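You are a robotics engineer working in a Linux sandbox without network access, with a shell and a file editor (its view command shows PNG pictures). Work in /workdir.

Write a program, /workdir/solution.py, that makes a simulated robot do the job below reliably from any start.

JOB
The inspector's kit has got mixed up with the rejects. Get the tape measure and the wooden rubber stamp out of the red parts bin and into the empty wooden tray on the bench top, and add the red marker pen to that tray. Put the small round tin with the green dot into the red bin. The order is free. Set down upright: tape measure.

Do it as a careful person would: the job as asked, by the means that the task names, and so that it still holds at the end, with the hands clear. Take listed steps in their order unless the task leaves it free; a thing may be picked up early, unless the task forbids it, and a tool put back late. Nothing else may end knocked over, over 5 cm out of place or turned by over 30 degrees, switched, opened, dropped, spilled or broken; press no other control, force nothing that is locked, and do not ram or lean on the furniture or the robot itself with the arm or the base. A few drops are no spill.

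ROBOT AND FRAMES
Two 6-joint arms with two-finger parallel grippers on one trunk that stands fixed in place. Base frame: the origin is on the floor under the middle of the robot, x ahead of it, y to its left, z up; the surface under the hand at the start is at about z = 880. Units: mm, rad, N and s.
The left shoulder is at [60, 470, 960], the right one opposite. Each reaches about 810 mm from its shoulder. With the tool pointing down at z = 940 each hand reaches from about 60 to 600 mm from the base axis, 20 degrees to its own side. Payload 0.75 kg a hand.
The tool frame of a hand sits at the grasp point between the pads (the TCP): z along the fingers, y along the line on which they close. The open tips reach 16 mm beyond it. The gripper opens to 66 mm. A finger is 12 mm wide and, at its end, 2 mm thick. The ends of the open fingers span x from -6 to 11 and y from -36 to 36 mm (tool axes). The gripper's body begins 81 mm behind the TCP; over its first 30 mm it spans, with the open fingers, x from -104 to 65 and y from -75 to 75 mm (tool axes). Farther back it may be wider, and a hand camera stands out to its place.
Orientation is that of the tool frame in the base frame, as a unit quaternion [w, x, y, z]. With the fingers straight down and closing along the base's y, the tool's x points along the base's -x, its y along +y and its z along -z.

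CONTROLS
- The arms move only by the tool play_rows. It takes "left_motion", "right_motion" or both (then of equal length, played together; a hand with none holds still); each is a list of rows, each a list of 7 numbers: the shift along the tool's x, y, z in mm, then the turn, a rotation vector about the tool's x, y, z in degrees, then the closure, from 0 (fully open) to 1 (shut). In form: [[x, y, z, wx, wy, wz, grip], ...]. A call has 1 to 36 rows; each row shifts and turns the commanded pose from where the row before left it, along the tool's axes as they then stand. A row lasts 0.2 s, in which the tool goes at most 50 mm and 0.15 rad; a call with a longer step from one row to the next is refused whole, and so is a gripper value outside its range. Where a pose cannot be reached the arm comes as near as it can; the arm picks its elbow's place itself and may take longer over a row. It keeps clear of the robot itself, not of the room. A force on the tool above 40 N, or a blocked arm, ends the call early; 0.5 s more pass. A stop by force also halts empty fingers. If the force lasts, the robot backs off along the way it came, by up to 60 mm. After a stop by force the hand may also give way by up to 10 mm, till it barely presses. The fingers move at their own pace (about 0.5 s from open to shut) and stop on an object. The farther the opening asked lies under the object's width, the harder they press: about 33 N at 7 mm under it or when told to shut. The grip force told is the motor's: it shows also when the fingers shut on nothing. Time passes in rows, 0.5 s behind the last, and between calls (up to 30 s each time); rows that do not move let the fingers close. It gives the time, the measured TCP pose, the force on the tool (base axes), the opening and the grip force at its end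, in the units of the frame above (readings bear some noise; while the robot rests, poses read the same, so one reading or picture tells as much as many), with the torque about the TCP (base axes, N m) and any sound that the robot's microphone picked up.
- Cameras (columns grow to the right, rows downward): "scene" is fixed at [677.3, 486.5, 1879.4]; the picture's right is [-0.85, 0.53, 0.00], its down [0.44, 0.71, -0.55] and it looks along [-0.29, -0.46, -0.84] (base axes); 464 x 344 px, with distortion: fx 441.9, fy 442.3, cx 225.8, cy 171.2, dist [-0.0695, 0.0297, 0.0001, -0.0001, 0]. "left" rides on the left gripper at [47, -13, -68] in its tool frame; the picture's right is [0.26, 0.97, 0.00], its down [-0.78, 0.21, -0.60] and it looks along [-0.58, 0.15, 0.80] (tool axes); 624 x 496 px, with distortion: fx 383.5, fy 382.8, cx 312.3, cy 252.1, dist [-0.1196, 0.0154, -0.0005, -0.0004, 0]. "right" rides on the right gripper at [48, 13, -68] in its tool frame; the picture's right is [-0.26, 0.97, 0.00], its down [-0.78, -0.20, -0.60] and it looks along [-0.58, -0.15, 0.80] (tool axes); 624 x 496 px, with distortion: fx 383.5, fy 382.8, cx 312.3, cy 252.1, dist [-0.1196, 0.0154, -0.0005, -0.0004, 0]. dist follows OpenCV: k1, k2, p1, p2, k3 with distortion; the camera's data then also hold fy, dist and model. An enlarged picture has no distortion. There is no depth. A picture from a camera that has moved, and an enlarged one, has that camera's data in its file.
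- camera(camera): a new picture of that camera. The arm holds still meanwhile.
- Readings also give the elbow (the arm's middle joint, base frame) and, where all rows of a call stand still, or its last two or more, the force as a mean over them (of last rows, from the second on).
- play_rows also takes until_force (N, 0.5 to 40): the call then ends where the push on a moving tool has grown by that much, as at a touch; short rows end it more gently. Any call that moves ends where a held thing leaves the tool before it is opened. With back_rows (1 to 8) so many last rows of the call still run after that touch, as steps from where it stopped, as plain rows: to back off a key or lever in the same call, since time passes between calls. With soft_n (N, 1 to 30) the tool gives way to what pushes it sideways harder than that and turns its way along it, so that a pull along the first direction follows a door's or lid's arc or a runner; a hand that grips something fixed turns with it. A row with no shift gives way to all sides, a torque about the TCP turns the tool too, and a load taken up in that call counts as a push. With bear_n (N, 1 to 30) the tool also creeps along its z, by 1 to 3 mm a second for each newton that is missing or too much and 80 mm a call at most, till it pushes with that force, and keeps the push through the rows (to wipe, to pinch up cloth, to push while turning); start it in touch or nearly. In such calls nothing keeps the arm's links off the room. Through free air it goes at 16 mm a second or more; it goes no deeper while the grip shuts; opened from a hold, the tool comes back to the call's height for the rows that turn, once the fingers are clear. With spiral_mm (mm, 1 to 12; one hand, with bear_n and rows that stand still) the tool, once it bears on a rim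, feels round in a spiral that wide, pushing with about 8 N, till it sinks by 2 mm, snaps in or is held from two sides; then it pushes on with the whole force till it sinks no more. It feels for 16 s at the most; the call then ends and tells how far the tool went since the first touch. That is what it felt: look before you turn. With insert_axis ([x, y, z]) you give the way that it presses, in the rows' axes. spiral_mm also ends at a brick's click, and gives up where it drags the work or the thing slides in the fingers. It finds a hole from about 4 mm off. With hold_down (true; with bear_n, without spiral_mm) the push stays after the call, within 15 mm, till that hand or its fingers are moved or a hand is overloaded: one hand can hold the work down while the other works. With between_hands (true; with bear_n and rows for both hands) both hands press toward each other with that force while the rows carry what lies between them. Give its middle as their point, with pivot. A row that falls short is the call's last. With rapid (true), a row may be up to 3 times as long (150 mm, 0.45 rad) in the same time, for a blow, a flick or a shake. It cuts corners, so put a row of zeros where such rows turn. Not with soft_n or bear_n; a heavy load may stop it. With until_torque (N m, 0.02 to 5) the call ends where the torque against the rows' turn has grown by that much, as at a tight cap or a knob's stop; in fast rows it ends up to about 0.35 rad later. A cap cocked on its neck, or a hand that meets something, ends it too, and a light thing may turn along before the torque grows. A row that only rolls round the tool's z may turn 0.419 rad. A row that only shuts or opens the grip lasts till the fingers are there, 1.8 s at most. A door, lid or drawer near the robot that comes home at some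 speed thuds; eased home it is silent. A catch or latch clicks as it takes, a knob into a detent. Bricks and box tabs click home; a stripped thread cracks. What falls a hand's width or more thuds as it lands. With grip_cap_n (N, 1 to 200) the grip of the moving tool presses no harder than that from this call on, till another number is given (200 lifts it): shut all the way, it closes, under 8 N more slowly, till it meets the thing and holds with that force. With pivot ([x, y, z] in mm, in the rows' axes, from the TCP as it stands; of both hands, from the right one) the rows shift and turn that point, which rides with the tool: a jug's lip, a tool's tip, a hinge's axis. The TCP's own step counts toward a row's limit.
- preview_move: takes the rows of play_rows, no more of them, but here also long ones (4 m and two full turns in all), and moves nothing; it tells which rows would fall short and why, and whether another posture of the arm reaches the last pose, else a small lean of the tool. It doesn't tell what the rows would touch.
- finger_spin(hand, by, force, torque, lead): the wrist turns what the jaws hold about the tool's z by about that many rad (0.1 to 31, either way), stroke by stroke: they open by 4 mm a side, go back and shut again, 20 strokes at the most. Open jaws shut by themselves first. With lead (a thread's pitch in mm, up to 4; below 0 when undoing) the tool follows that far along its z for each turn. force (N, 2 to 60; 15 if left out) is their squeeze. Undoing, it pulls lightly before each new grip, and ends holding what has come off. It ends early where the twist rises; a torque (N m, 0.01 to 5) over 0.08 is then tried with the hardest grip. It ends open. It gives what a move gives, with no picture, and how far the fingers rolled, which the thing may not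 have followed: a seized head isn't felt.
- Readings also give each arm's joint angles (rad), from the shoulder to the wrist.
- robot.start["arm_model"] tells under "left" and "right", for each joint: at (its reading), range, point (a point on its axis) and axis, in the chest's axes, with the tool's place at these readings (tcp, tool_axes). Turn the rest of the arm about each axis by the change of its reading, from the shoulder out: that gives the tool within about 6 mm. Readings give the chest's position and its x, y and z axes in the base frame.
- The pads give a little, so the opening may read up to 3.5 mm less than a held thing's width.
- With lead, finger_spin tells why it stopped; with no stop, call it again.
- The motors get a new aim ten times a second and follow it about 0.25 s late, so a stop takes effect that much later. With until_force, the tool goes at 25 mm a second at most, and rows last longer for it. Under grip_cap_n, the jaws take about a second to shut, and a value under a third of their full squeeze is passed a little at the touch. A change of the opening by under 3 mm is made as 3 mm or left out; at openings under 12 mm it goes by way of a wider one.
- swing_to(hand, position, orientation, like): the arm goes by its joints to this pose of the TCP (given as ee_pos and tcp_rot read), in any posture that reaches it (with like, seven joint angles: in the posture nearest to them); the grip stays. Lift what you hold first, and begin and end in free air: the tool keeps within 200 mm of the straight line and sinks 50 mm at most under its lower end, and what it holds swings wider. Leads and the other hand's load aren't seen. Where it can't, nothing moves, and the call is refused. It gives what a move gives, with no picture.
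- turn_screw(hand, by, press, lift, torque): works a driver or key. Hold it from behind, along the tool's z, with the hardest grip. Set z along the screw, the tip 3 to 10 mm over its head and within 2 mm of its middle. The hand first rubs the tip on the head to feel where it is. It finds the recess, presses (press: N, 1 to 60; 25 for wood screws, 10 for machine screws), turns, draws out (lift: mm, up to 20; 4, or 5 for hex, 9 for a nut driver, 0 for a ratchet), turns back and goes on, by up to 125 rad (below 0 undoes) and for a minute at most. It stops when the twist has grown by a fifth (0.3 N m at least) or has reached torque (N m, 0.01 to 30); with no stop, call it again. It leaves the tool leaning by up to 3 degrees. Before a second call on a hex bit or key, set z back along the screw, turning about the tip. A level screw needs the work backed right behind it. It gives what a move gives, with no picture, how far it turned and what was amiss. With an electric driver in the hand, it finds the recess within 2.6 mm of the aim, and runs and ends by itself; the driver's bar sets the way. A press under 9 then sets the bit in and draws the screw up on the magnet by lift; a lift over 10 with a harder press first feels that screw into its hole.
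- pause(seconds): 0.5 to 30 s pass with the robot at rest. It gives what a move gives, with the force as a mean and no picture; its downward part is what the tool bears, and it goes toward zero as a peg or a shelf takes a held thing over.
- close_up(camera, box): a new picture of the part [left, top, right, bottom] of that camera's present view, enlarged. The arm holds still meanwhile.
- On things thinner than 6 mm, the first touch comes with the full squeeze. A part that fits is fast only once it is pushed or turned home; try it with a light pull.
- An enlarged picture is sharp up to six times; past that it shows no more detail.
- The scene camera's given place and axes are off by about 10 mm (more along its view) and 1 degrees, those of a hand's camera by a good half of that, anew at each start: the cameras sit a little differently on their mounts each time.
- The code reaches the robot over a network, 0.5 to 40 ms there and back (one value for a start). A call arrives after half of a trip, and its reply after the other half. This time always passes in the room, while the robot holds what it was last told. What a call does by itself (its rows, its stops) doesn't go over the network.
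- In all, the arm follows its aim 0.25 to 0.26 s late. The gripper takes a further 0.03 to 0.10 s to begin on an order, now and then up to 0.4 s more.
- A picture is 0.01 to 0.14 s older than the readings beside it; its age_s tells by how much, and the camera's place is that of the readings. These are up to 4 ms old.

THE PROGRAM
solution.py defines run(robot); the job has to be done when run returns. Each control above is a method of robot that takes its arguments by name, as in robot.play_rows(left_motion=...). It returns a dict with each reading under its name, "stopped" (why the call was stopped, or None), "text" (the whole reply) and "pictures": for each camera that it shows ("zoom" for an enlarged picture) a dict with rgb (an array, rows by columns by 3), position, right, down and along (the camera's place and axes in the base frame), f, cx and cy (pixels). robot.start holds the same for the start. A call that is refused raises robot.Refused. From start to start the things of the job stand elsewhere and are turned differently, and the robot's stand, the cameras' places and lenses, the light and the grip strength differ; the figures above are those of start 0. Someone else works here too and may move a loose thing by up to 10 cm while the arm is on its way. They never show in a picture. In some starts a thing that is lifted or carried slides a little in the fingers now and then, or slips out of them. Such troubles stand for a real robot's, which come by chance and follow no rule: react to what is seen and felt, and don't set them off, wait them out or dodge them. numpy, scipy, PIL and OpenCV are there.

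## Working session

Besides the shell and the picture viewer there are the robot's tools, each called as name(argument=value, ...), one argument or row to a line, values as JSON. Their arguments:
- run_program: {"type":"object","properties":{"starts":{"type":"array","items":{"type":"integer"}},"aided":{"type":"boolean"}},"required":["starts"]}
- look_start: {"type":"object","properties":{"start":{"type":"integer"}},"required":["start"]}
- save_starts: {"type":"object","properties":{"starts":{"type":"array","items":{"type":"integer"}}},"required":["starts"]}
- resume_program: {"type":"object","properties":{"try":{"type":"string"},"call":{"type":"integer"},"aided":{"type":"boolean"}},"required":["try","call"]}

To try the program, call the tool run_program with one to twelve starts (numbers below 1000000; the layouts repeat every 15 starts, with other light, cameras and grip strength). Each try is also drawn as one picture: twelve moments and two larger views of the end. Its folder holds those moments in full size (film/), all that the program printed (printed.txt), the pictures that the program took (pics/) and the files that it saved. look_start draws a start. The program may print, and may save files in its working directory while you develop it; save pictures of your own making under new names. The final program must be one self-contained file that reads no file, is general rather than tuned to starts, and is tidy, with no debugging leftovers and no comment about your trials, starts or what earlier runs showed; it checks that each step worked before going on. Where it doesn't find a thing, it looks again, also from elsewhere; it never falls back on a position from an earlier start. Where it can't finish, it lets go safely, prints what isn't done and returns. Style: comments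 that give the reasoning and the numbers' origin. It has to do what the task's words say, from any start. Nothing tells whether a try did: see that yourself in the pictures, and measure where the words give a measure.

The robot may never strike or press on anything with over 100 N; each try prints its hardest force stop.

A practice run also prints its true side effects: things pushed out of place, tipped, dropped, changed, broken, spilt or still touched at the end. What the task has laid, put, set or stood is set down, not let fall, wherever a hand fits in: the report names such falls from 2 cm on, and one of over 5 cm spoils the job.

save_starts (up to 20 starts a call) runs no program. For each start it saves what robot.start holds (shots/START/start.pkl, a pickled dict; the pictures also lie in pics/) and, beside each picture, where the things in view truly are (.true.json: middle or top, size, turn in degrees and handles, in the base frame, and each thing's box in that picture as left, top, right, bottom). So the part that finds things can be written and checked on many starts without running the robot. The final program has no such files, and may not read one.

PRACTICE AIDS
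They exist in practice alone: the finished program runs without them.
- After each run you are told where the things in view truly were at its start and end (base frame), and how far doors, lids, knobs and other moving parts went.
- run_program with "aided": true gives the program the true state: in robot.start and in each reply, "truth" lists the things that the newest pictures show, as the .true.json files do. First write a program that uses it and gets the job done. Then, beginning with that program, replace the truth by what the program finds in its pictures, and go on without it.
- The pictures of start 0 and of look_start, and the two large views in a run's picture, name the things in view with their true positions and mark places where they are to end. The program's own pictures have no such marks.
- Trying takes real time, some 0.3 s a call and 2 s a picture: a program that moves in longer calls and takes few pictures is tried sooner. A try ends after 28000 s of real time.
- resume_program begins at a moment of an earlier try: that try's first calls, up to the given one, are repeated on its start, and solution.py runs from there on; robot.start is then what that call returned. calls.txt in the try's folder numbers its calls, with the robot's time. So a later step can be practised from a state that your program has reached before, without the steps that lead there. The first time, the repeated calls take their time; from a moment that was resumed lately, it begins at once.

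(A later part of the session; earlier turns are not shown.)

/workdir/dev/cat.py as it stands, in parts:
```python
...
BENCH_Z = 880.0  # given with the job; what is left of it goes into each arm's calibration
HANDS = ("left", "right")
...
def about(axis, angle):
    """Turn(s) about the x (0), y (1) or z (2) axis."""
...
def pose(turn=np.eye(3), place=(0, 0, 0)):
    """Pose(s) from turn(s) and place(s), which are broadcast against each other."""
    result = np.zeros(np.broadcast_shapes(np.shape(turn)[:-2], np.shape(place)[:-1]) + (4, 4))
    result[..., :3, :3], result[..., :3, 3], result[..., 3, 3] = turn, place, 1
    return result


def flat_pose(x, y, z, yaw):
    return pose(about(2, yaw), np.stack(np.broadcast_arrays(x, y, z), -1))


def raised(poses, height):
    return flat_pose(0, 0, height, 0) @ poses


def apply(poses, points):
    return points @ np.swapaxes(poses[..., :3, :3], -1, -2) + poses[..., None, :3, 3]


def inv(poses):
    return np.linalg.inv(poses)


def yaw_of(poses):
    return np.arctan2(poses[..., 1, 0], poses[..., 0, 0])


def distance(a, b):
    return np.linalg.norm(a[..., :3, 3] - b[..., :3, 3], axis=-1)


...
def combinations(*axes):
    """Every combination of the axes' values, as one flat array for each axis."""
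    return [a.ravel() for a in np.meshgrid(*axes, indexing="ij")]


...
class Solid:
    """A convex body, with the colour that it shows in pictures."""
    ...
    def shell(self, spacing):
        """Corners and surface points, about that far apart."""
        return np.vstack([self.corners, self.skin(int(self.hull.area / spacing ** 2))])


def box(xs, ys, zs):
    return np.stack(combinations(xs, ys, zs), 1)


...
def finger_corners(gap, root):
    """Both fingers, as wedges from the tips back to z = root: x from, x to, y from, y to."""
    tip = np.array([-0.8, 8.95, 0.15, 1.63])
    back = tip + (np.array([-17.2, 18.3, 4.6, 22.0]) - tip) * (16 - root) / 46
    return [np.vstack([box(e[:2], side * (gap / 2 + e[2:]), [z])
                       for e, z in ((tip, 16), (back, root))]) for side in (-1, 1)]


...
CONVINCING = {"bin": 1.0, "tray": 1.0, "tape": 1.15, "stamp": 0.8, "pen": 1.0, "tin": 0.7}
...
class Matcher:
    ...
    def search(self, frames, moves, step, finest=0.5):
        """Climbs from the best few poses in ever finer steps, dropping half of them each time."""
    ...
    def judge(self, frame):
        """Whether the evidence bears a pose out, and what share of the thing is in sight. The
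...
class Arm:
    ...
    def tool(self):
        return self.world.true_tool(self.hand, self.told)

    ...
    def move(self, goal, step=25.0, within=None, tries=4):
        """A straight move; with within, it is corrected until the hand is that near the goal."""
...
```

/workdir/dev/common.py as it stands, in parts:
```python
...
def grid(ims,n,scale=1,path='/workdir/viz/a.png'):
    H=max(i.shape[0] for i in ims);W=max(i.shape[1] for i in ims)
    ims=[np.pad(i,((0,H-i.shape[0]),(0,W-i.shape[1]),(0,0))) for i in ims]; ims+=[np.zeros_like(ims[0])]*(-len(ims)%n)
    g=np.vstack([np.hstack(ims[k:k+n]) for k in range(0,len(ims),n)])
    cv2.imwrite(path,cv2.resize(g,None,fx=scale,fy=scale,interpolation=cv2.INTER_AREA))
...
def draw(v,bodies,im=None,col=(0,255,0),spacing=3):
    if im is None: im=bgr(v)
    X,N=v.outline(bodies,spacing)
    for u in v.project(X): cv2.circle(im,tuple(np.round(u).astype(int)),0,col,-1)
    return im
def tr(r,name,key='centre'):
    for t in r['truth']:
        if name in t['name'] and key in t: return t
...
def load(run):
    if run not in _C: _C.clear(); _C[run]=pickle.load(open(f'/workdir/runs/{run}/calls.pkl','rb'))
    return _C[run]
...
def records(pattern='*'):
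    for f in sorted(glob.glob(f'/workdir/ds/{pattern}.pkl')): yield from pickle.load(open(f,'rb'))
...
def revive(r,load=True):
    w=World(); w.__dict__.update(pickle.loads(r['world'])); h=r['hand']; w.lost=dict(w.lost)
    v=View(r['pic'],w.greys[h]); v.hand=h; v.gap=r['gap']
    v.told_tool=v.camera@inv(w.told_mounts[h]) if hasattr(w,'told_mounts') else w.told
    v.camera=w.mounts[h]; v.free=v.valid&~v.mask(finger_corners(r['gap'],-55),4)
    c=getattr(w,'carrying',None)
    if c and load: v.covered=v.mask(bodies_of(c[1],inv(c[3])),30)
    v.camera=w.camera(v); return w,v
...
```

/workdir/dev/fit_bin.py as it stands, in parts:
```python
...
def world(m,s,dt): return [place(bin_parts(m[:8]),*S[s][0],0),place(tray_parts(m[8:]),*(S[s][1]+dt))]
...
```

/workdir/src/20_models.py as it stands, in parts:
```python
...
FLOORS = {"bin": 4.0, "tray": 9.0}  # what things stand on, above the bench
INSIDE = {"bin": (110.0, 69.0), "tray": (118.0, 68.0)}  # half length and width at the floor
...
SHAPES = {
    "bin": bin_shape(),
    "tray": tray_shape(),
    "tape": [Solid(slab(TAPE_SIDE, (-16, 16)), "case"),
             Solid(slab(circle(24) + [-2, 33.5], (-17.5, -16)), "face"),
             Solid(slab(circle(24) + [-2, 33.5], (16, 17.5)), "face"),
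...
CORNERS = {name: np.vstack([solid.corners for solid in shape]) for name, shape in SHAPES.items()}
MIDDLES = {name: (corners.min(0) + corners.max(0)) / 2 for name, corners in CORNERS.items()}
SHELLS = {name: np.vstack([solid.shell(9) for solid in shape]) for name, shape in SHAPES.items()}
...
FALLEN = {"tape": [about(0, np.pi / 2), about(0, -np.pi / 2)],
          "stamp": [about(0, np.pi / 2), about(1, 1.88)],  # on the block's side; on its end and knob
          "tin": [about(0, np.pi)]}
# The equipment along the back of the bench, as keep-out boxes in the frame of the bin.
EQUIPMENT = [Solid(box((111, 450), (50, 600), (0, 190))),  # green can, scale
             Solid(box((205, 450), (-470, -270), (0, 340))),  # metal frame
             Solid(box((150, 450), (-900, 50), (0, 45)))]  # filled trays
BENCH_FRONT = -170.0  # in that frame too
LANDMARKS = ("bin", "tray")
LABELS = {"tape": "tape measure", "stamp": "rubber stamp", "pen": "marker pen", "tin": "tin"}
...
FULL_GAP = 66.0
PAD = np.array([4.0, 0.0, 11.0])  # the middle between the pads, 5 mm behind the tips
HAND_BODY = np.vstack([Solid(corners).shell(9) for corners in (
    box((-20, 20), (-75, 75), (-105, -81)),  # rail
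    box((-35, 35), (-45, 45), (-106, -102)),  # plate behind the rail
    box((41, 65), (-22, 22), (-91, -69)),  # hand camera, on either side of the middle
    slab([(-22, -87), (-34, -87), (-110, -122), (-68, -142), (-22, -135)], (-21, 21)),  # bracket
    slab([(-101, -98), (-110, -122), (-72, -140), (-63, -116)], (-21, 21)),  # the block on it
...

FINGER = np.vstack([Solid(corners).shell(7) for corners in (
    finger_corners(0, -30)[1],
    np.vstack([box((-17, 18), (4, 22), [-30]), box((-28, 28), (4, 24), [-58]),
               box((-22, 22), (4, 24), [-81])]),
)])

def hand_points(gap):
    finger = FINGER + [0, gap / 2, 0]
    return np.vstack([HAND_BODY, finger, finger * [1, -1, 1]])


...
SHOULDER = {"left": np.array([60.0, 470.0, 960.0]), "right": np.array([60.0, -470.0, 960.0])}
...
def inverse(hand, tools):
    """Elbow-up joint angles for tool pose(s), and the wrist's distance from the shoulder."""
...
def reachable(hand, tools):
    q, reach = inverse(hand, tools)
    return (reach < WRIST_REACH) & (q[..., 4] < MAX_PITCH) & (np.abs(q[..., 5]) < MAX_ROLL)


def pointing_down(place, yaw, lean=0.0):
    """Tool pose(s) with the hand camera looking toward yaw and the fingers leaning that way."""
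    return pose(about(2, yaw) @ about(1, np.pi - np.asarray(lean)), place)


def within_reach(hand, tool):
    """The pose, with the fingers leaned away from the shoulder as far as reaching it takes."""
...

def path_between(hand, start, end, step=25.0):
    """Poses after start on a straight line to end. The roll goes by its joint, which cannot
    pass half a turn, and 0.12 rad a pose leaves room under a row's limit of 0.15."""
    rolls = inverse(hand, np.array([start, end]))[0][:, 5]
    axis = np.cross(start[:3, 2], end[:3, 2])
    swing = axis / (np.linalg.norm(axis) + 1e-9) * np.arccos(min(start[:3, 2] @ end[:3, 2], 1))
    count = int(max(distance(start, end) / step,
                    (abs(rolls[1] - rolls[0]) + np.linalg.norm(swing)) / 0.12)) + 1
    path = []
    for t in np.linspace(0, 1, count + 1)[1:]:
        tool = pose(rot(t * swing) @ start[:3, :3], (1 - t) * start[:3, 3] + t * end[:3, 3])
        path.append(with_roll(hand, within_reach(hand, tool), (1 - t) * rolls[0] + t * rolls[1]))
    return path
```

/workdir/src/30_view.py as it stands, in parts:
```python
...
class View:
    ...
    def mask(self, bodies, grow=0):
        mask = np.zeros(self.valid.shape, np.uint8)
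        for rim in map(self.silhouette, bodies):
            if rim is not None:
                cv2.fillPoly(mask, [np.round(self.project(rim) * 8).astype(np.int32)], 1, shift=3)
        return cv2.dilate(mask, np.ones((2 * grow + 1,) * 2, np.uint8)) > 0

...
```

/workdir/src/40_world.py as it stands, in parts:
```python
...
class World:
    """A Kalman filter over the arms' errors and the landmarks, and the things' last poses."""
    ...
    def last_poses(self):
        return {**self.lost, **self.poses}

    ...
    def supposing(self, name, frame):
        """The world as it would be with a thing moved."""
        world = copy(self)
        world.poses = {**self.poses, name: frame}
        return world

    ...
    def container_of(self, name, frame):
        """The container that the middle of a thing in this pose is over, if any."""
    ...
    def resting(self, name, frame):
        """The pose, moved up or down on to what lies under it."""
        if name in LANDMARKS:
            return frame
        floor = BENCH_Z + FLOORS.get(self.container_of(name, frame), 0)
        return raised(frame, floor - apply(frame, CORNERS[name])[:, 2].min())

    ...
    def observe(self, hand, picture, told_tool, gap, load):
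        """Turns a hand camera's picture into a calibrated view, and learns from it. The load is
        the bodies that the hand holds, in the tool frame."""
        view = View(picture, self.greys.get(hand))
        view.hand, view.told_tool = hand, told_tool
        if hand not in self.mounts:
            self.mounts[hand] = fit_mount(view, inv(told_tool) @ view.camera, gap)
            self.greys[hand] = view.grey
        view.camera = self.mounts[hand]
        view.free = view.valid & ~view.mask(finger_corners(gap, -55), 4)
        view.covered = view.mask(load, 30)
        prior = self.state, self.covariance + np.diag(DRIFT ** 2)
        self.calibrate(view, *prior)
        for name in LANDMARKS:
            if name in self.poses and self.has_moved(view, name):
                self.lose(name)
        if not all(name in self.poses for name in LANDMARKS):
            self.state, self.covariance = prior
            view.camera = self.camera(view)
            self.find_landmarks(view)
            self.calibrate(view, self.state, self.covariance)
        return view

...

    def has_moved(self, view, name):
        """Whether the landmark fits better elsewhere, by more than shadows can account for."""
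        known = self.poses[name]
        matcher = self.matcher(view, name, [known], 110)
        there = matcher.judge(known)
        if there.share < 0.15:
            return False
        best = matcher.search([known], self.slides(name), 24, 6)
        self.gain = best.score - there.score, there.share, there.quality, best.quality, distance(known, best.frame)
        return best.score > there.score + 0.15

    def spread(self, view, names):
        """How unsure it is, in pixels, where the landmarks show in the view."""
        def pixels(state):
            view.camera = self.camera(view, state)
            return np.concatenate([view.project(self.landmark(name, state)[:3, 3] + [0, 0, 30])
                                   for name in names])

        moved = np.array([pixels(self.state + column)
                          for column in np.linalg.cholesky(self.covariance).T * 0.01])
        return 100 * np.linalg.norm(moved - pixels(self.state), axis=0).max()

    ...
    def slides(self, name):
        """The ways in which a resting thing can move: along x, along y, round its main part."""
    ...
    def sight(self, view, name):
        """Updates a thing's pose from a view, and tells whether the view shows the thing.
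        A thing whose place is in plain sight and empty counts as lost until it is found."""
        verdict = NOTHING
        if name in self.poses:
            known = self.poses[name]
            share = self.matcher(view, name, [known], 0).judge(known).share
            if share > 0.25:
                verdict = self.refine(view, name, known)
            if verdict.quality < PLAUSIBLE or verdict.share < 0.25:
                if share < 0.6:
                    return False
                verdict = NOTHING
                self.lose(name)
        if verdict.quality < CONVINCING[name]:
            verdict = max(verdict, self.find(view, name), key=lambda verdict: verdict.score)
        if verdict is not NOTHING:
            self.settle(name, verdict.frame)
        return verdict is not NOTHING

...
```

```bash
cd /workdir; python3 - <<'EOF'
p='src/40_world.py'; s=open(p).read()
a=s.index("    def has_moved("); b=s.index("    def spread(")
s=s[:a]+'''    def has_moved(self, view, name):
        """Whether the landmark fits better elsewhere, by more than shadows can account for."""
        known = self.poses[name]
        matcher = self.matcher(view, name, [known], 110)
        there = matcher.judge(known)
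        if there.share < 0.3:
            return False
        best = matcher.search([known], self.slides(name), 24, 6)
        return best.score > there.score + 0.25 and best.quality > there.quality + 0.15

'''+s[b:]
s=s.replace("        if verdict.quality < CONVINCING[name]:\n","        if verdict.quality < CONVINCING[name] and view.gap > 40 and not view.covered.any():\n")
s=s.replace("view.hand, view.told_tool = hand, told_tool","view.hand, view.told_tool, view.gap = hand, told_tool, gap")
open(p,'w').write(s)
p='src/20_models.py'; s=open(p).read()
s=s.replace('''about(1, 1.88)],  # on the block's side; on its end and knob
          "tin": [about(0, np.pi)]}''','''about(1, 1.88)]}  # on the block's side; on its end''')
s=s.replace('''def path_between(hand, start, end, step=25.0):''','''def shaft(hand, tool, height, step=15.0):
    """Poses from tool straight up, which keep its turn for as long as the arm can."""
    return [within_reach(hand, raised(tool, h))
            for h in np.linspace(0, height, int(height / step) + 2)]


def path_between(hand, start, end, step=25.0):''')
open(p,'w').write(s)
EOF
cat > src/50_plan.py <<'EOF'
# ---------------------------------------------------------------------------------- planning

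ALL_ROUND, LENGTHWISE = np.radians(np.arange(0, 360, 15)), np.array([0, np.pi])
LEANS = np.radians(np.arange(-45, 30, 5))  # beyond +25 degrees the thing is out of the picture
# A thing's width between the pads, the opening for coming down on it, the hand's turns on it,
# and places for the pads' middle with their costs. Tall things are held above their middle, so
# that they hang upright, but deep enough to stay in the fingers if they slide. On flat ones the
# tips stay some 3 mm off the ground.
Grip = namedtuple("Grip", "width opening turns places")
GRIPS = {
    "tape": Grip(32.0, FULL_GAP, LENGTHWISE, {(-2, 0, 35): 0, (-2, 0, 42): 5, (-2, 0, 49): 10}),
    "stamp": Grip(25.5, FULL_GAP, ALL_ROUND, {(0, 0, 47): 0, (0, 0, 58): 6}),
    "pen": Grip(16.0, 44.0, LENGTHWISE, {(3, 0, 8): 0, (-25, 0, 8): 4, (35, 0, 8): 4}),
    "tin": Grip(52.0, FULL_GAP, ALL_ROUND, {(0, 0, 7.5): 0}),
}
SLIDES = {"tape": 28.0, "stamp": 28.0, "pen": 12.0, "tin": 12.0}  # any more and it is let go
GOALS = {"pen": "tray", "stamp": "tray", "tape": "tray", "tin": "bin"}
# The flat pen goes in before the tall things stand in the way, and the bin is empty when the tin
# comes. Within a stage the order is planned.
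STAGES = (("pen",), ("tape", "stamp"), ("tin",))
# Preferred spots in the containers (y toward the left arm), which leave room for the others.
SPOTS = {"pen": (0, -38), "tape": (-50, 28), "stamp": (50, 28), "tin": (0, 0)}
LEAST_ROOM = 3.0  # the calibrated hand is within about 2 mm of its aim
HOVER = 55.0  # above a grasp, this keeps the tips over every thing's top
RELAY_COST = 12.0  # a second grasp is as bad as having only 7 mm of room
Move = namedtuple("Move", "cost name hand grasp spot")


def release_gap(name):
    return min(GRIPS[name].width + 16, FULL_GAP)


def crowding(room):
    """The cost of passing this near to something: it begins at 16 mm and is steep under 9."""
    cost = (np.maximum(16 - room, 0) / 4) ** 2 + np.maximum(9 - room, 0) ** 2
    return np.where(room < LEAST_ROOM, np.inf, cost)


def strain(hand, tools):
    """A cost that keeps the arm off its limits and the fingers near the vertical."""
    q, reach = inverse(hand, tools)
    cost = (3 * (1 + tools[..., 2, 2]) + (np.maximum(reach - 560, 0) / 25) ** 2
            + (np.maximum(np.abs(q[..., 5]) - 2.5, 0) / 0.3) ** 2 + 0.05 * np.abs(q[..., 5]))
    return np.where(reachable(hand, tools), cost, np.inf)


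def stance_for(name, frame):
    """How a thing that is taken from this pose is set down, with its middle over the origin:
    the tape measure upright, the others as they lie."""
    turn = np.eye(3) if name == "tape" else about(2, -yaw_of(frame)) @ frame[:3, :3]
    lowest = (CORNERS[name] @ turn.T)[:, 2].min()
    return pose(turn, -np.r_[(turn @ MIDDLES[name])[:2], lowest])


class Planner:
    """Chooses grasps, set-downs and ways for moving one thing among all the others."""

    CELL, ORIGIN, SIZE = 2.5, np.array([140.0, -680.0, BENCH_Z]), (224, 544, 152)

    def __init__(self, world, name=None):
        """Fills a grid over the bench with the distance to the nearest obstacle, up to 30 mm.
        Floors are left out, as fingertips and things are meant to come close to them."""
        self.world, self.name = world, name
        self.field = np.full(self.SIZE, 30, np.float32)
        obstacles = [(frame, solid) for other, frame in world.last_poses.items()
                     if other != name for solid in SHAPES[other][other in LANDMARKS:]]
        if world.anchor is not None:
            obstacles += [(world.anchor, solid) for solid in EQUIPMENT]
        for frame, solid in obstacles:
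            corners = apply(frame, solid.corners)
            low, high = self.cell(corners.min(0) - 30), self.cell(corners.max(0) + 30) + 1
            x, y, z = np.ix_(*(start + self.CELL * np.arange(a, b)
                               for start, a, b in zip(self.ORIGIN, low, high)))
            gap = reduce(np.maximum, (np.float32(a * x + b * y) + np.float32(c * z + d)
                                      for a, b, c, d in solid.planes @ inv(frame)))
            part = self.field[tuple(map(slice, low, high))]
            np.minimum(part, gap, out=part)

    def cell(self, points):
        cells = ((points - self.ORIGIN) / self.CELL + 0.5).astype(np.int32)
        return np.clip(cells, 0, np.array(self.SIZE) - 1)

    def room(self, frames, points):
        """For each frame, how far the points that ride with it stay from all obstacles."""
        return np.concatenate([
            self.field[tuple(self.cell(apply(batch, points)).T)].min(0)
            for batch in np.split(frames, range(200, len(frames), 200))])

    def hand_room(self, tools, gap):
        """The hand's room on its way straight down to the poses, and while it shuts there."""
        rooms = [self.room(raised(tools, height), hand_points(gap)) for height in (0, 25, 50)]
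        rooms += [self.room(tools, finger_points(between))
                  for between in np.arange(GRIPS[self.name].width, gap, 12)]
        above_floors = apply(tools, HAND_BODY)[..., 2].min(-1) - BENCH_Z - FLOORS["tray"]
        return np.min(rooms + [above_floors], axis=0)

    def grasps(self, frame):
        """Tool poses that shut the fingers level on the thing, and their costs. The axes are:
        place on the thing, turn, lean."""
        grip = GRIPS[self.name]
        across = about(2, grip.turns)[:, :, 1] @ frame[:3, :3].T
        across = across[np.abs(across[:, 2]) < 0.05]
        yaws = np.arctan2(-across[:, 0], across[:, 1])
        places = apply(frame, np.array(list(grip.places), float))
        tools = pointing_down(places[:, None, None], yaws[:, None], LEANS) @ pose(place=-PAD)
        return tools, np.array(list(grip.places.values()))[:, None, None]

    def container_spots(self, frame):
        """Poses inside its container for the thing taken from a pose, with their costs."""
        goal = GOALS[self.name]
        container = self.world.last_poses[goal]
        if (SHOULDER["left"] - container[:3, 3]) @ container[:3, 1] < 0:
            container = container @ flat_pose(0, 0, 0, np.pi)
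        x, y, yaw = combinations(np.arange(-90, 91, 15), np.arange(-48, 49, 8), ALL_ROUND)
        local = flat_pose(x, y, FLOORS[goal], yaw) @ stance_for(self.name, frame)
        inside = (np.abs(apply(local, CORNERS[self.name])[..., :2]) < INSIDE[goal]).all((1, 2))
        spots = container @ local
        cost = np.linalg.norm((np.c_[x, y] - SPOTS[self.name]) * [1, 2], axis=1) / 40
        cost += np.sin(yaw) ** 2 * {"pen": 10, "tape": 3, "stamp": 1, "tin": 0}[self.name]
        if self.name == "tape":  # lengthwise on a single rib of the tray it would lean
            inside &= np.abs(np.cos(yaw)) > 0.3
        # The tray may overhang the bench, and must not be pressed down out there.
        inside &= (inv(self.world.anchor) @ spots)[:, 0, 3] > BENCH_FRONT + 15
        return spots[inside], cost[inside]

    def bench_spots(self, frame):
        """Poses on the open bench, with costs that keep them near both arms and off the edge."""
        x, y, yaw = combinations(np.arange(BENCH_FRONT + 35, 100, 15), np.arange(-400, 200, 15),
                                 ALL_ROUND)
        local = flat_pose(x, y, 0, yaw) @ stance_for(self.name, frame)
        margin = apply(local, CORNERS[self.name])[..., 0].min(1) - BENCH_FRONT
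        spots = self.world.anchor @ local
        far = np.max([np.linalg.norm(spots[:, :3, 3] - s, axis=1) for s in SHOULDER.values()], 0)
        free = (margin > 15) & (far < 660)
        free[free] = [self.world.container_of(self.name, spot) is None for spot in spots[free]]
        cost = np.maximum(far - 560, 0) / 20 + (np.maximum(45 - margin, 0) / 12) ** 2
        if self.name in ("tape", "pen"):  # either hand can lean only along their length
            cost += 4 * np.cos(yaw_of(spots)) ** 2
        return spots[free], cost[free]

    def best_set_down(self, hand, grasps, costs, spots, spot_costs):
        """The cheapest pair of a grasp and a spot, as (cost, grasp, spot)."""
        spot_costs = spot_costs + crowding(np.min(
            [self.room(raised(spots, height), SHELLS[self.name]) for height in (0, 60)], axis=0))
        spots, spot_costs = spots[spot_costs < np.inf], spot_costs[spot_costs < np.inf]
        i, j = combinations(np.flatnonzero(costs < np.inf), np.arange(len(spots)))
        tools = spots[j] @ grasps[i]
        base = costs[i] + spot_costs[j] + strain(hand, tools)
        bound = base.copy()
        fit = bound < np.inf
        bound[fit] += crowding(self.room(tools[fit], HAND_BODY[::30]))  # quick and too lenient
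        order, best = np.argsort(bound), (np.inf, None, None)
        for batch in np.split(order, range(50, len(order), 50)):
            if not len(batch) or bound[batch[0]] >= best[0]:
                break
            total = base[batch] + crowding(self.hand_room(tools[batch], release_gap(self.name)))
            if total.min() < best[0]:
                k = batch[total.argmin()]
                best = total.min(), grasps[i[k]], spots[j[k]]
        return best

    def best_move(self, frame, spots, spot_costs):
        """The hand, the grasp and the spot that serve best to move the thing from a pose."""
        moves = [Move(np.inf, self.name, None, None, None)]
        tools, place_costs = self.grasps(frame)
        for hand in HANDS:
            costs = place_costs + strain(hand, tools)
            fit = costs < np.inf
            if fit.any():
                costs[fit] += crowding(self.hand_room(tools[fit], GRIPS[self.name].opening))
                by_lean = costs.reshape(-1, len(LEANS))  # the best few for each lean will do
                by_lean[by_lean > np.sort(by_lean, 0)[:1 if self.name == "tin" else 4][-1]] = np.inf
                cost, grasp, spot = self.best_set_down(
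                    hand, inv(frame) @ tools.reshape(-1, 4, 4), by_lean.ravel(), spots, spot_costs)
                moves.append(Move(cost, self.name, hand, grasp, spot))
        return min(moves, key=lambda move: move.cost)

    def best_route(self):
        """The cost and the moves that take the thing home: directly, or by way of the bench,
        where the other hand takes it over."""
        frame = self.world.poses[self.name]
        homes = self.container_spots(frame)
        direct = self.best_move(frame, *homes)
        if direct.cost > RELAY_COST:
            first = self.best_move(frame, *self.bench_spots(frame))
            if first.cost + RELAY_COST < direct.cost:
                second = self.best_move(first.spot, *homes)
                cost = first.cost + RELAY_COST + second.cost
                if cost < direct.cost:
                    return cost, [first, second]
        return direct.cost, [direct] if direct.cost < np.inf else []

    def way(self, hand, start, end, body, load):
        """The legs from start to end: up, across and down, as low as leaves 22 mm of room.
        Body and load are points in the tool frame; the load may hang lower than it should."""
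        best, lowest = (-np.inf, None), max(start[2, 3], end[2, 3])
        for extra, pull in zip(*combinations(np.arange(0, max(1210 - lowest, 1), 15), (0, 100))):
            up, down = (shaft(hand, tool, lowest + extra - tool[2, 3]) for tool in (start, end))
            across = path_between(hand, up[-1], down[-1])
            if pull:  # a bow toward the robot, away from the tall equipment
                via = within_reach(hand, pose(place=(-pull, 0, 0)) @ across[len(across) // 2])
                across = path_between(hand, up[-1], via) + path_between(hand, via, down[-1])
            tools = np.array(up[-1:] + across)
            room = self.room(tools, body).min()
            if len(load):
                room = min(room, self.room(tools, load).min(),
                           self.room(raised(tools, -SLIDES[self.name]), load).min() + 12)
            if room > best[0]:
                best = room, (up, across, down[::-1])
            if room >= 22:
                break
        return best[1]


def next_move(world, names):
    """The first move of the cheapest order for these things; None if none can be moved."""
    best = (np.inf, [None])
    for order in permutations(names):
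        supposed, total, moves = world, 0.0, []
        for name in order:
            cost, route = Planner(supposed, name).best_route()
            total, moves = total + min(cost, 1000), moves + route
            if route:
                supposed = supposed.supposing(name, route[-1].spot)
        if moves and total < best[0]:
            best = total, moves
    return best[1][0]


EOF
python3 - <<'EOF'
p='/workdir/src/20_models.py'; s=open(p).read()
s=s.replace('''def hand_points(gap):
    finger = FINGER + [0, gap / 2, 0]
    return np.vstack([HAND_BODY, finger, finger * [1, -1, 1]])
''','''def finger_points(gap):
    finger = FINGER + [0, gap / 2, 0]
    return np.vstack([finger, finger * [1, -1, 1]])


def hand_points(gap):
    return np.vstack([HAND_BODY, finger_points(gap)])
''')
open(p,'w').write(s)
EOF
cat > dev/t8.py <<'EOF'
from common import *
import json, cat
from multiprocessing import Pool
np.set_printoptions(suppress=True,linewidth=200,precision=1)
TN={'tape':'tape','stamp':'stamp','pen':'marker','tin':'desiccant','bin':'reject bin','tray':'empty wooden'}
def layout(s):
    T={}
    for f in glob.glob(f'/workdir/shots/{s}/pics/*.true.json'):
        j=json.load(open(f)); j=j if isinstance(j,list) else j.get('things',j)
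        for n,k in TN.items():
            t=tr({'truth':j},k)
            if t: T[n]=(*t['centre'][:2],t['yaw'])
    T['bin']=(T['tape'][0]+40,T['tape'][1],-90); T['stamp']=(T['tape'][0]+85,T['tape'][1],-90)
    T.setdefault('tray',(420,-130,-90))
    w=World()
    for n in ('bin','tray'): w.poses[n]=flat_pose(*T[n][:2],880,np.radians(T[n][2]+90))
    for n in LABELS: w.poses[n]=w.resting(n,flat_pose(*T[n][:2],880,np.radians(T[n][2])))
    return w
def plan(s):
    w=layout(s); t0=time.time(); out=[]
    for stage in STAGES:
        for k in range(5):
            todo=[n for n in stage if w.container_of(n,w.poses[n])!=GOALS[n]]
            if not todo: break
            m=next_move(w,todo)
            if m is None: out.append(f'NO PLAN {todo}'); break
            n,h=m.name,m.hand; p=Planner(w,n); a,b=w.poses[n]@m.grasp,m.spot@m.grasp
            via='' if w.container_of(n,m.spot) else f' BENCH{m.spot[:2,3].round()}{np.degrees(yaw_of(m.spot)):.0f}'
            out.append(f"{n} {h[0]}{via} c{m.cost:.0f} z{apply(m.grasp,PAD[None])[0,2]:.0f} l{-np.degrees(np.arcsin(a[2,0])):.0f} rm{p.hand_room(a[None],GRIPS[n].opening)[0]:.0f}/{p.hand_room(b[None],release_gap(n))[0]:.0f}/{p.room(m.spot[None],SHELLS[n])[0]:.0f} r{inverse(h,a)[1]:.0f}/{inverse(h,b)[1]:.0f}")
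            w.poses[n]=m.spot
    return f"{s} "+' | '.join(o for o in out if not (o.startswith('pen') and int(o.split()[2][1:])<4))+f' {time.time()-t0:.0f}s'
if __name__=='__main__':
    for a in sys.argv[2:]: exec(a)
    with Pool(2) as P:
        for l in P.imap(plan,eval(sys.argv[1])): print(l,flush=True)
EOF
cd dev; OMP_NUM_THREADS=1 python3 t8.py 'range(15)'
```

```text
0 stamp l c14 z58 l-25 rm10/15/15 r536/592 | tape r c22 z49 l-20 rm8/12/16 r590/540 | tin l c4 z7 l10 rm30/9/27 r304/544 4s
1 tape l c11 z42 l-10 rm12/18/9 r511/591 | stamp l c11 z58 l25 rm12/13/12 r538/586 | tin l c4 z7 l10 rm30/9/27 r400/547 2s
2 tape l c5 z35 l-5 rm15/10/11 r518/579 | stamp l c11 z58 l-25 rm10/15/14 r499/589 | tin l c4 z7 l10 rm30/9/27 r289/510 3s
3 stamp l c12 z58 l-20 rm14/19/13 r548/591 | tape r c20 z49 l-20 rm8/17/18 r590/509 | tin l c4 z7 l10 rm30/9/27 r297/544 4s
4 stamp l c11 z58 l-20 rm14/16/20 r548/590 | tape r c22 z49 l-20 rm8/20/15 r590/513 | tin l c4 z7 l10 rm30/9/27 r319/544 4s
5 tape l c6 z35 l-5 rm15/10/11 r550/591 | stamp l c11 z58 l-25 rm10/14/16 r532/587 | tin l c4 z7 l10 rm30/9/27 r322/547 3s
6 tape l c12 z42 l-10 rm12/15/9 r510/592 | stamp l c15 z58 l-25 rm10/15/12 r536/594 | tin l c4 z7 l10 rm30/9/27 r335/544 3s
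7 tape l c1 z35 l-5 rm15/18/17 r483/575 | stamp l c6 z47 l15 rm10/14/12 r496/594 | tin l c4 z7 l10 rm20/9/27 r367/479 3s
8 tape l c12 z42 l-10 rm12/12/10 r476/592 | stamp l c12 z58 l-25 rm10/15/17 r499/587 | tin l c21 z8 l25 rm8/6/12 r396/459 3s
9 tape l c12 z42 l-10 rm12/12/10 r476/592 | stamp l c12 z58 l-25 rm10/15/17 r499/587 | tin l c4 z7 l10 rm30/9/27 r305/510 3s
10 stamp l c12 z58 l-20 rm14/19/13 r548/591 | tape r c20 z49 l-20 rm8/17/18 r590/509 | tin l c5 z7 l20 rm19/11/12 r376/528 4s
11 tape r c19 z49 l-20 rm8/25/17 r590/460 | stamp l BENCH[285. -60.]-90 c10 z47 l-10 rm12/10/27 r570/587 | stamp r c0 z47 l0 rm20/23/22 r504/484 | tin l c4 z7 l10 rm18/9/27 r424/544 6s
12 stamp l c11 z58 l-20 rm14/18/23 r548/588 | tape r c21 z49 l-20 rm8/20/15 r590/505 | tin l c4 z7 l10 rm21/9/27 r390/544 3s
13 tape l c5 z35 l-5 rm15/10/16 r518/594 | stamp l c10 z58 l-20 rm14/20/13 r513/593 | tin l c21 z8 l25 rm8/6/12 r398/459 3s
14 tape r c19 z49 l-20 rm8/25/22 r590/492 | stamp l BENCH[315. -60.]180 c7 z47 l-10 rm12/10/30 r570/579 | stamp r c0 z47 l5 rm20/24/20 r501/505 | tin l c4 z7 l10 rm30/9/27 r302/544 6s
```

```bash
cd /workdir/dev; export OMP_NUM_THREADS=1; python3 t8.py 'range(15)' "GRIPS['tape'].places.update({(-2,0,38):3,(-2,0,42):8,(-2,0,49):35})" "GRIPS['stamp'].places.update({(0,0,52):6,(0,0,58):22})" | sed 's/| tin.*//'; echo; python3 t8.py 'range(15)' "GRIPS['tape'].places.update({(-2,0,38):3,(-2,0,42):8,(-2,0,49):35})" "GRIPS['stamp'].places.update({(0,0,52):6,(0,0,58):22})" "GRIPS['stamp']=GRIPS['stamp']._replace(opening=50.)" "GRIPS['tape']=GRIPS['tape']._replace(opening=56.)" | sed 's/| tin.*//'
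```

```text
0 stamp l c16 z52 l-20 rm10/11/12 r546/592 | tape l BENCH[285. -75.]90 c12 z35 l-5 rm15/10/21 r555/594 | tape r c13 z42 l-5 rm10/15/21 r503/579 
1 tape l c10 z38 l-10 rm10/13/12 r510/594 | stamp l c17 z52 l25 rm8/14/12 r536/592 
2 tape l c5 z35 l-5 rm15/10/11 r518/579 | stamp l c15 z52 l-20 rm10/15/10 r511/585 
3 stamp l c14 z52 l-20 rm10/15/13 r546/589 | tape r c45 z49 l-20 rm8/17/18 r590/509 
4 stamp l c13 z52 l-20 rm10/15/20 r546/588 | tape r c47 z49 l-20 rm8/20/15 r590/513 
5 tape l c6 z35 l-5 rm15/10/11 r550/591 | stamp l c14 z52 l-20 rm10/15/11 r544/592 
6 tape l c12 z38 l-10 rm10/12/9 r509/590 | stamp l c31 z58 l-25 rm10/15/12 r536/594 
7 tape l c1 z35 l-5 rm15/18/17 r483/575 | stamp l c6 z47 l15 rm10/14/12 r496/594 
8 tape l c13 z38 l-10 rm10/10/10 r475/591 | stamp l c14 z52 l-20 rm10/15/10 r511/591 
9 tape l c13 z38 l-10 rm10/10/10 r475/591 | stamp l c14 z52 l-20 rm10/15/10 r511/591 
10 stamp l c14 z52 l-20 rm10/15/13 r546/589 | tape r c45 z49 l-20 rm8/17/18 r590/509 
11 tape l BENCH[285. -75.]90 c11 z35 l-5 rm15/12/15 r555/594 | tape r c1 z35 l0 rm13/18/21 r486/396 | stamp l BENCH[285. -60.]-90 c10 z47 l-10 rm12/10/27 r570/587 | stamp r c0 z47 l0 rm20/23/22 r504/484 
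12 stamp l c13 z47 l-15 rm8/15/11 r557/581 | tape r c46 z49 l-20 rm8/20/15 r590/495 
13 tape l c5 z35 l-5 rm15/10/16 r518/594 | stamp l c12 z52 l-20 rm10/15/13 r511/592 
14 tape l BENCH[285. -75.]90 c11 z35 l-5 rm15/12/28 r555/594 | tape r c0 z35 l0 rm18/18/22 r486/431 | stamp l BENCH[315. -60.]180 c7 z47 l-10 rm12/10/30 r570/579 | stamp r c0 z47 l5 rm20/24/20 r501/505 

0 stamp l c16 z52 l-20 rm10/11/12 r546/592 | tape l BENCH[285. -75.]90 c12 z35 l-5 rm15/10/21 r555/594 | tape r c7 z35 l25 rm9/14/12 r409/505 
1 tape l c10 z38 l-10 rm10/13/12 r510/594 | stamp l c16 z52 l25 rm8/14/17 r553/592 
2 tape l c5 z35 l-5 rm15/10/11 r518/579 | stamp l c12 z52 l-20 rm10/15/14 r526/592 
3 stamp l c14 z52 l-20 rm10/15/13 r546/589 | tape r c45 z49 l-20 rm8/17/18 r590/509 
4 stamp l c10 z47 l-15 rm10/15/11 r547/594 | tape r c46 z49 l-20 rm8/14/21 r590/502 
5 tape l c6 z35 l-5 rm15/10/11 r550/591 | stamp l c10 z47 l-15 rm10/12/9 r568/594 
6 tape l c12 z38 l-10 rm10/12/9 r509/590 | stamp l c22 z52 l25 rm8/12/8 r557/594 
7 tape l c1 z35 l-5 rm15/18/17 r483/575 | stamp l c5 z47 l-15 rm10/18/20 r501/585 
8 tape l c13 z38 l-10 rm10/10/10 r475/591 | stamp l c13 z52 l-20 rm10/15/13 r526/590 
9 tape l c13 z38 l-10 rm10/10/10 r475/591 | stamp l c13 z52 l-20 rm10/15/13 r526/590 
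10 stamp l c14 z52 l-20 rm10/15/13 r546/589 | tape r c45 z49 l-20 rm8/17/18 r590/509 
11 tape l BENCH[285. -75.]90 c11 z35 l-5 rm15/12/15 r555/594 | tape r c0 z35 l0 rm16/18/21 r486/396 | stamp l c19 z52 l25 rm8/11/11 r525/594 
12 stamp l c11 z47 l-15 rm10/15/9 r547/588 | tape r c46 z49 l-20 rm8/20/15 r590/495 
13 tape l c5 z35 l-5 rm15/10/16 r518/594 | stamp l c11 z52 l-20 rm10/15/20 r526/592 
14 tape l BENCH[285. -75.]90 c11 z35 l-5 rm15/12/28 r555/594 | tape r c0 z35 l0 rm18/18/22 r486/431 | stamp l BENCH[315. -60.]180 c7 z47 l-10 rm12/10/30 r570/579 | stamp r c0 z47 l5 rm21/24/20 r501/505 
```

```bash
cd /workdir/dev; cat > t19.py <<'EOF'
from t8 import *
GRIPS['tape'].places.clear(); GRIPS['tape'].places.update({(-2,0,35):0})
for s in (0,3,4,10,11,12,14):
    w=layout(s); print(s,'tray',w.poses['tray'][:2,3],np.degrees(yaw_of(w.poses['tray'])).round(),end=' ')
    for n,yaw in (('tape',90),('tape',0)):
        w2=w.supposing(n,flat_pose(330,260,880,np.radians(yaw))); w2.poses.pop('tin'); P=Planner(w2,n); f=w2.poses[n]
        m=P.best_move(f,*P.container_spots(f))
        if m.hand:
            b=m.spot@m.grasp; print(f'| {m.hand} c{m.cost:.0f} lean{-np.degrees(np.arcsin(b[2,0])):.0f} spot',(inv(w.poses['tray'])@m.spot)[:2,3],np.degrees(yaw_of(inv(w.poses['tray'])@m.spot)).round(),f'r{inverse(m.hand,b)[1]:.0f} room {P.hand_room(b[None],48)[0]:.0f}',end='')
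        else: print('| none',end='')
    print()
EOF
python3 t19.py
```

```text
0 tray [449. -99.] -179.0 | left c8 lean-45 spot [60.2 15.9] -15.0 r590 room 10| left c8 lean-45 spot [44.8 16.1] 165.0 r593 room 10
3 tray [ 420. -130.] 0.0 | left c4 lean-45 spot [-60.2  16.1] 165.0 r577 room 12| left c3 lean-45 spot [-59.8  15.9] -15.0 r576 room 14
4 tray [ 409. -111.] -171.0 | left c4 lean-45 spot [ 60.2 -24.1] -15.0 r578 room 12| left c4 lean-45 spot [ 59.8 -23.9] 165.0 r577 room 12
10 tray [ 420. -130.] 0.0 | left c4 lean-45 spot [-60.2  16.1] 165.0 r577 room 12| left c3 lean-45 spot [-59.8  15.9] -15.0 r576 room 14
11 tray [ 351. -192.] -124.0 | left c7 lean-45 spot [ 29.8 -16.2] -135.0 r590 room 20| left c6 lean-45 spot [ 30.2 -15.8] 45.0 r586 room 20
12 tray [ 405. -110.] -178.0 | left c4 lean-45 spot [ 60.2 -24. ] -0.0 r589 room 16| left c4 lean-45 spot [ 59.7 -24. ] 180.0 r589 room 16
14 tray [ 377. -188.] 22.0 | left c8 lean-45 spot [-0.1 16.2] 120.0 r594 room 20| left c7 lean-45 spot [-29.9  15.8] -60.0 r593 room 20
```

```bash
cd /workdir/dev; cat > t20.py <<'EOF'
from common import *
ims=[];seen=set()
for r in records('013*'):
    key=(r['hand'],round(r['gap']/8))
    if key in seen: continue
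    seen.add(key); w,v=revive(r); v.camera=w.mounts[v.hand]; v.free=v.valid; g=r['gap']
    im=draw(v,finger_corners(g,-55),spacing=1)
    roots=[np.vstack([box((-17,18),s*(g/2+np.array([4,22])),[-30]),box((-28,28),s*(g/2+np.array([4,24])),[-58]),box((-22,22),s*(g/2+np.array([4,24])),[-81])]) for s in (-1,1)]
    im=draw(v,roots,im,(0,255,255),1); cv2.putText(im,f'{v.hand} {g}',(20,60),0,1.2,(255,255,0),2); ims.append(im)
grid(ims,4,0.5)
EOF
python3 t20.py
```

```text
(no output)
```

View /workdir/viz/a.png

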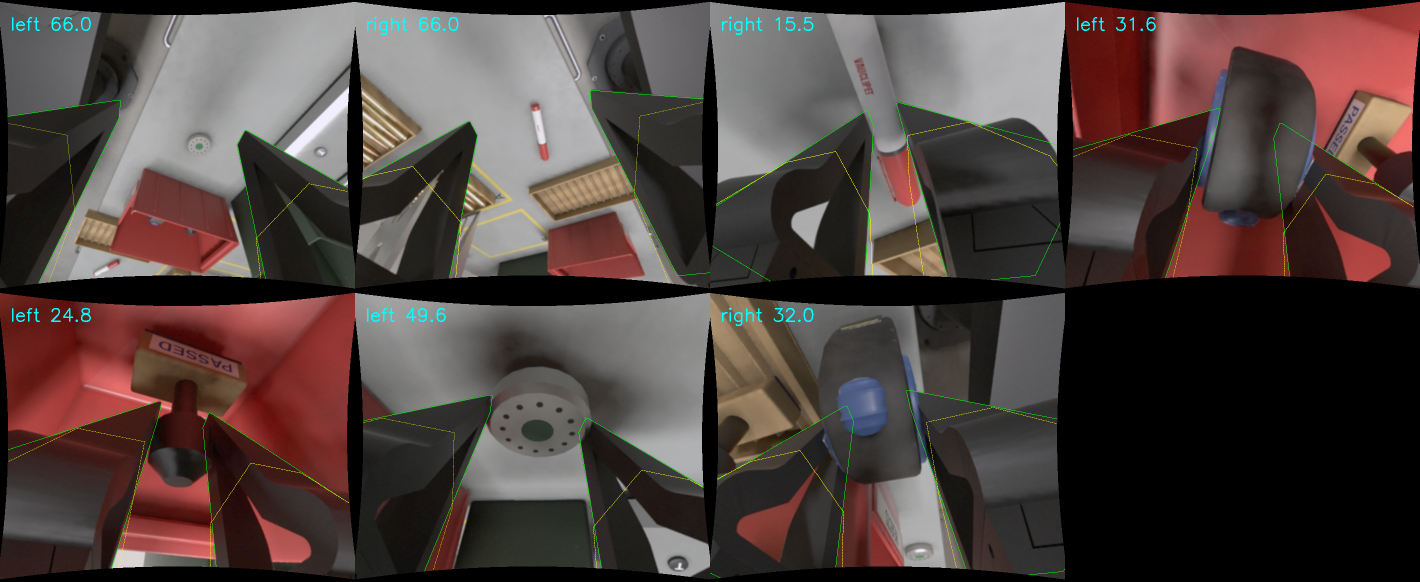

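```bash
cd /workdir; python3 - <<'EOF'
p='src/20_models.py'; s=open(p).read()
a=s.index("FINGER = np.vstack("); b=s.index("def finger_points")
s=s[:a]+'''def root_corners(gap):
    """Both fingers from z = -30 back to the rail."""
    root = np.vstack([box((-17, 18), (4, 22), [-30]), box((-28, 28), (4, 24), [-58]),
                      box((-22, 22), (4, 24), [-81])]) + [0, gap / 2, 0]
    return [root * [1, side, 1] for side in (-1, 1)]


FINGER = np.vstack([Solid(both[1]).shell(7) for both in (finger_corners(0, -30), root_corners(0))])


'''+s[b:]
open(p,'w').write(s)
p='src/40_world.py'; s=open(p).read()
s=s.replace("view.mask(finger_corners(gap, -55), 4)","view.mask(finger_corners(gap, -55) + root_corners(gap), 4)")
s=s.replace(" and view.gap > 40 and "," and ").replace("view.hand, view.told_tool, view.gap = hand, told_tool, gap","view.hand, view.told_tool = hand, told_tool")
open(p,'w').write(s)
p='dev/common.py'; s=open(p).read()
s=s.replace("v.mask(finger_corners(r['gap'],-55),4)","v.mask(finger_corners(r['gap'],-55)+root_corners(r['gap']),4)")
open(p,'w').write(s)
p='src/50_plan.py'; s=open(p).read()
s=s.replace('''    "tape": Grip(32.0, FULL_GAP, LENGTHWISE, {(-2, 0, 35): 0, (-2, 0, 42): 5, (-2, 0, 49): 10}),
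    "stamp": Grip(25.5, FULL_GAP, ALL_ROUND, {(0, 0, 47): 0, (0, 0, 58): 6}),''','''    "tape": Grip(32.0, 58.0, LENGTHWISE, {(-2, 0, 35): 0, (-2, 0, 39): 4, (-2, 0, 48): 35}),
    "stamp": Grip(25.5, 50.0, ALL_ROUND, {(0, 0, 46): 0, (0, 0, 52): 10, (0, 0, 58): 14}),''')
a=s.index("    def bench_spots("); b=s.index("    def best_set_down(")
s=s[:a]+'''    def bench_spots(self, frame, hands):
        """Poses on the open bench, with costs that keep them near these arms and off the edge."""
        x, y, yaw = combinations(np.arange(BENCH_FRONT + 35, 100, 15), np.arange(-450, 300, 15),
                                 ALL_ROUND[::2])
        local = flat_pose(x, y, 0, yaw) @ stance_for(self.name, frame)
        margin = apply(local, CORNERS[self.name])[..., 0].min(1) - BENCH_FRONT
        spots = self.world.anchor @ local
        far = np.max([np.linalg.norm(spots[:, :3, 3] - SHOULDER[hand], axis=1) for hand in hands], 0)
        free = (margin > 15) & (far < (660 if len(hands) > 1 else 450))
        free[free] = [self.world.container_of(self.name, spot) is None for spot in spots[free]]
        cost = np.maximum(far - 560, 0) / 20 + (np.maximum(60 - margin, 0) / 16) ** 2
        if self.name in ("tape", "pen") and len(hands) > 1:  # a hand leans along their length
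            cost += 4 * np.cos(yaw_of(spots)) ** 2
        return spots[free], (cost + distance(spots, frame) / 200)[free]

'''+s[b:]
a=s.index("    def best_route("); b=s.index("    def way(")
s=s[:a]+'''    def best_route(self):
        """The cost and the moves that take the thing home: directly, or by way of the bench,
        where the other hand takes it over or the same one grips it anew at another lean."""
        frame = self.world.poses[self.name]
        homes = self.container_spots(frame)
        direct = self.best_move(frame, *homes)
        cost, route = direct.cost, [direct] if direct.hand else []
        for hands in (HANDS, ["left" if frame[1, 3] > 0 else "right"]):
            if cost > RELAY_COST:
                first = self.best_move(frame, *self.bench_spots(frame, hands))
                if first.cost + RELAY_COST < cost:
                    second = self.best_move(first.spot, *homes)
                    if first.cost + RELAY_COST + second.cost < cost:
                        cost, route = first.cost + RELAY_COST + second.cost, [first, second]
        return cost, route

'''+s[b:]
open(p,'w').write(s)
EOF
cd dev; OMP_NUM_THREADS=1 python3 t8.py 'range(15)'
```

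```text
0 stamp l c20 z52 l-20 rm10/11/12 r546/592 | tape l BENCH[285. -65.]-90 c17 z39 l-5 rm15/10/21 r523/583 | tape r c10 z35 l20 rm9/12/9 r435/526 | tin l c4 z7 l10 rm30/9/27 r304/544 9s
1 stamp l c6 z46 l-10 rm12/20/21 r571/590 | tape l BENCH[410. 360.]30 c1 z35 l-5 rm15/16/16 r550/415 | tape l c6 z35 l-25 rm14/15/12 r457/590 | tin l c4 z7 l10 rm30/9/27 r400/547 4s
2 tape l c5 z35 l-5 rm15/10/11 r518/579 | stamp l c16 z52 l-20 rm10/15/14 r526/592 | tin l c4 z7 l10 rm30/9/27 r289/510 7s
3 tape l BENCH[375. 220.]90 c1 z35 l-5 rm15/19/30 r555/423 | tape l c6 z35 l-45 rm29/12/10 r346/577 | stamp l BENCH[285.  -5.]-90 c46 z46 l15 rm10/10/6 r573/546 | stamp r c1 z46 l20 rm15/25/20 r503/550 | tin l c4 z7 l10 rm30/9/27 r297/544 16s
4 tape l BENCH[375. 220.]90 c1 z35 l-5 rm15/19/30 r555/423 | tape l c4 z35 l-45 rm28/12/17 r346/578 | stamp l c38 z58 l-30 rm7/7/8 r547/588 | tin l c4 z7 l10 rm30/9/27 r319/544 12s
5 tape l c6 z35 l-5 rm15/10/11 r550/591 | stamp l c10 z46 l-15 rm10/12/9 r567/593 | tin l c4 z7 l10 rm30/9/27 r322/547 3s
6 tape l c13 z39 l-10 rm10/12/9 r509/591 | stamp l c21 z58 l-25 rm9/15/12 r556/592 | tin l c4 z7 l10 rm30/9/27 r335/544 6s
7 tape l c1 z35 l-5 rm15/18/17 r483/575 | stamp l c5 z46 l-15 rm10/18/20 r501/584 | tin l c4 z7 l10 rm20/9/27 r367/479 4s
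8 stamp l c5 z46 l-10 rm12/20/13 r535/579 | tape l BENCH[375. 270.]90 c1 z35 l-5 rm15/19/30 r518/398 | tape l c6 z35 l-35 rm30/13/11 r348/580 | tin l BENCH[450. 270.]-90 c1 z8 l-30 rm18/30/30 r382/368 | tin l c5 z7 l20 rm20/11/12 r395/495 8s
9 stamp l c5 z46 l-10 rm12/20/13 r535/579 | tape l BENCH[375. 270.]90 c1 z35 l-5 rm15/19/18 r518/398 | tape l c6 z35 l-35 rm17/13/11 r348/580 | tin l c4 z7 l10 rm30/9/27 r305/510 7s
10 tape l BENCH[435. 235.]90 c1 z35 l-5 rm15/21/24 r555/462 | tape l c6 z35 l-45 rm21/12/10 r398/577 | stamp l BENCH[285.  -5.]-90 c46 z46 l15 rm10/10/6 r573/546 | stamp r c1 z46 l20 rm15/25/20 r503/550 | tin l c5 z7 l20 rm19/11/12 r376/528 17s
11 tape l BENCH[375. 220.]90 c1 z35 l-5 rm15/19/30 r555/423 | tape l c10 z35 l-45 rm28/20/8 r346/583 | stamp l BENCH[405. 205.]-150 c2 z46 l10 rm12/29/29 r570/445 | stamp l c3 z46 l-40 rm30/15/16 r336/577 | tin l c4 z7 l10 rm18/9/27 r424/544 13s
12 tape l BENCH[375. 220.]90 c1 z35 l-5 rm15/19/30 r555/423 | tape l c4 z35 l-45 rm24/16/22 r346/589 | stamp l c50 z58 l-25 rm9/5/10 r556/593 | tin l c4 z7 l10 rm21/9/27 r390/544 10s
13 tape l c5 z35 l-5 rm15/10/16 r518/594 | stamp l c12 z46 l-15 rm10/10/8 r533/591 | tin l BENCH[450. 270.]-30 c1 z8 l-30 rm16/16/30 r386/389 | tin l c5 z7 l20 rm20/11/12 r395/495 8s
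14 tape l BENCH[300. -65.]90 c14 z35 l-5 rm15/8/23 r555/591 | tape r c0 z35 l5 rm18/17/22 r486/416 | stamp l BENCH[405. 205.]-150 c2 z46 l10 rm12/29/30 r570/445 | stamp l c5 z46 l-45 rm30/15/11 r321/587 | tin l c4 z7 l10 rm30/9/27 r302/544 16s
```

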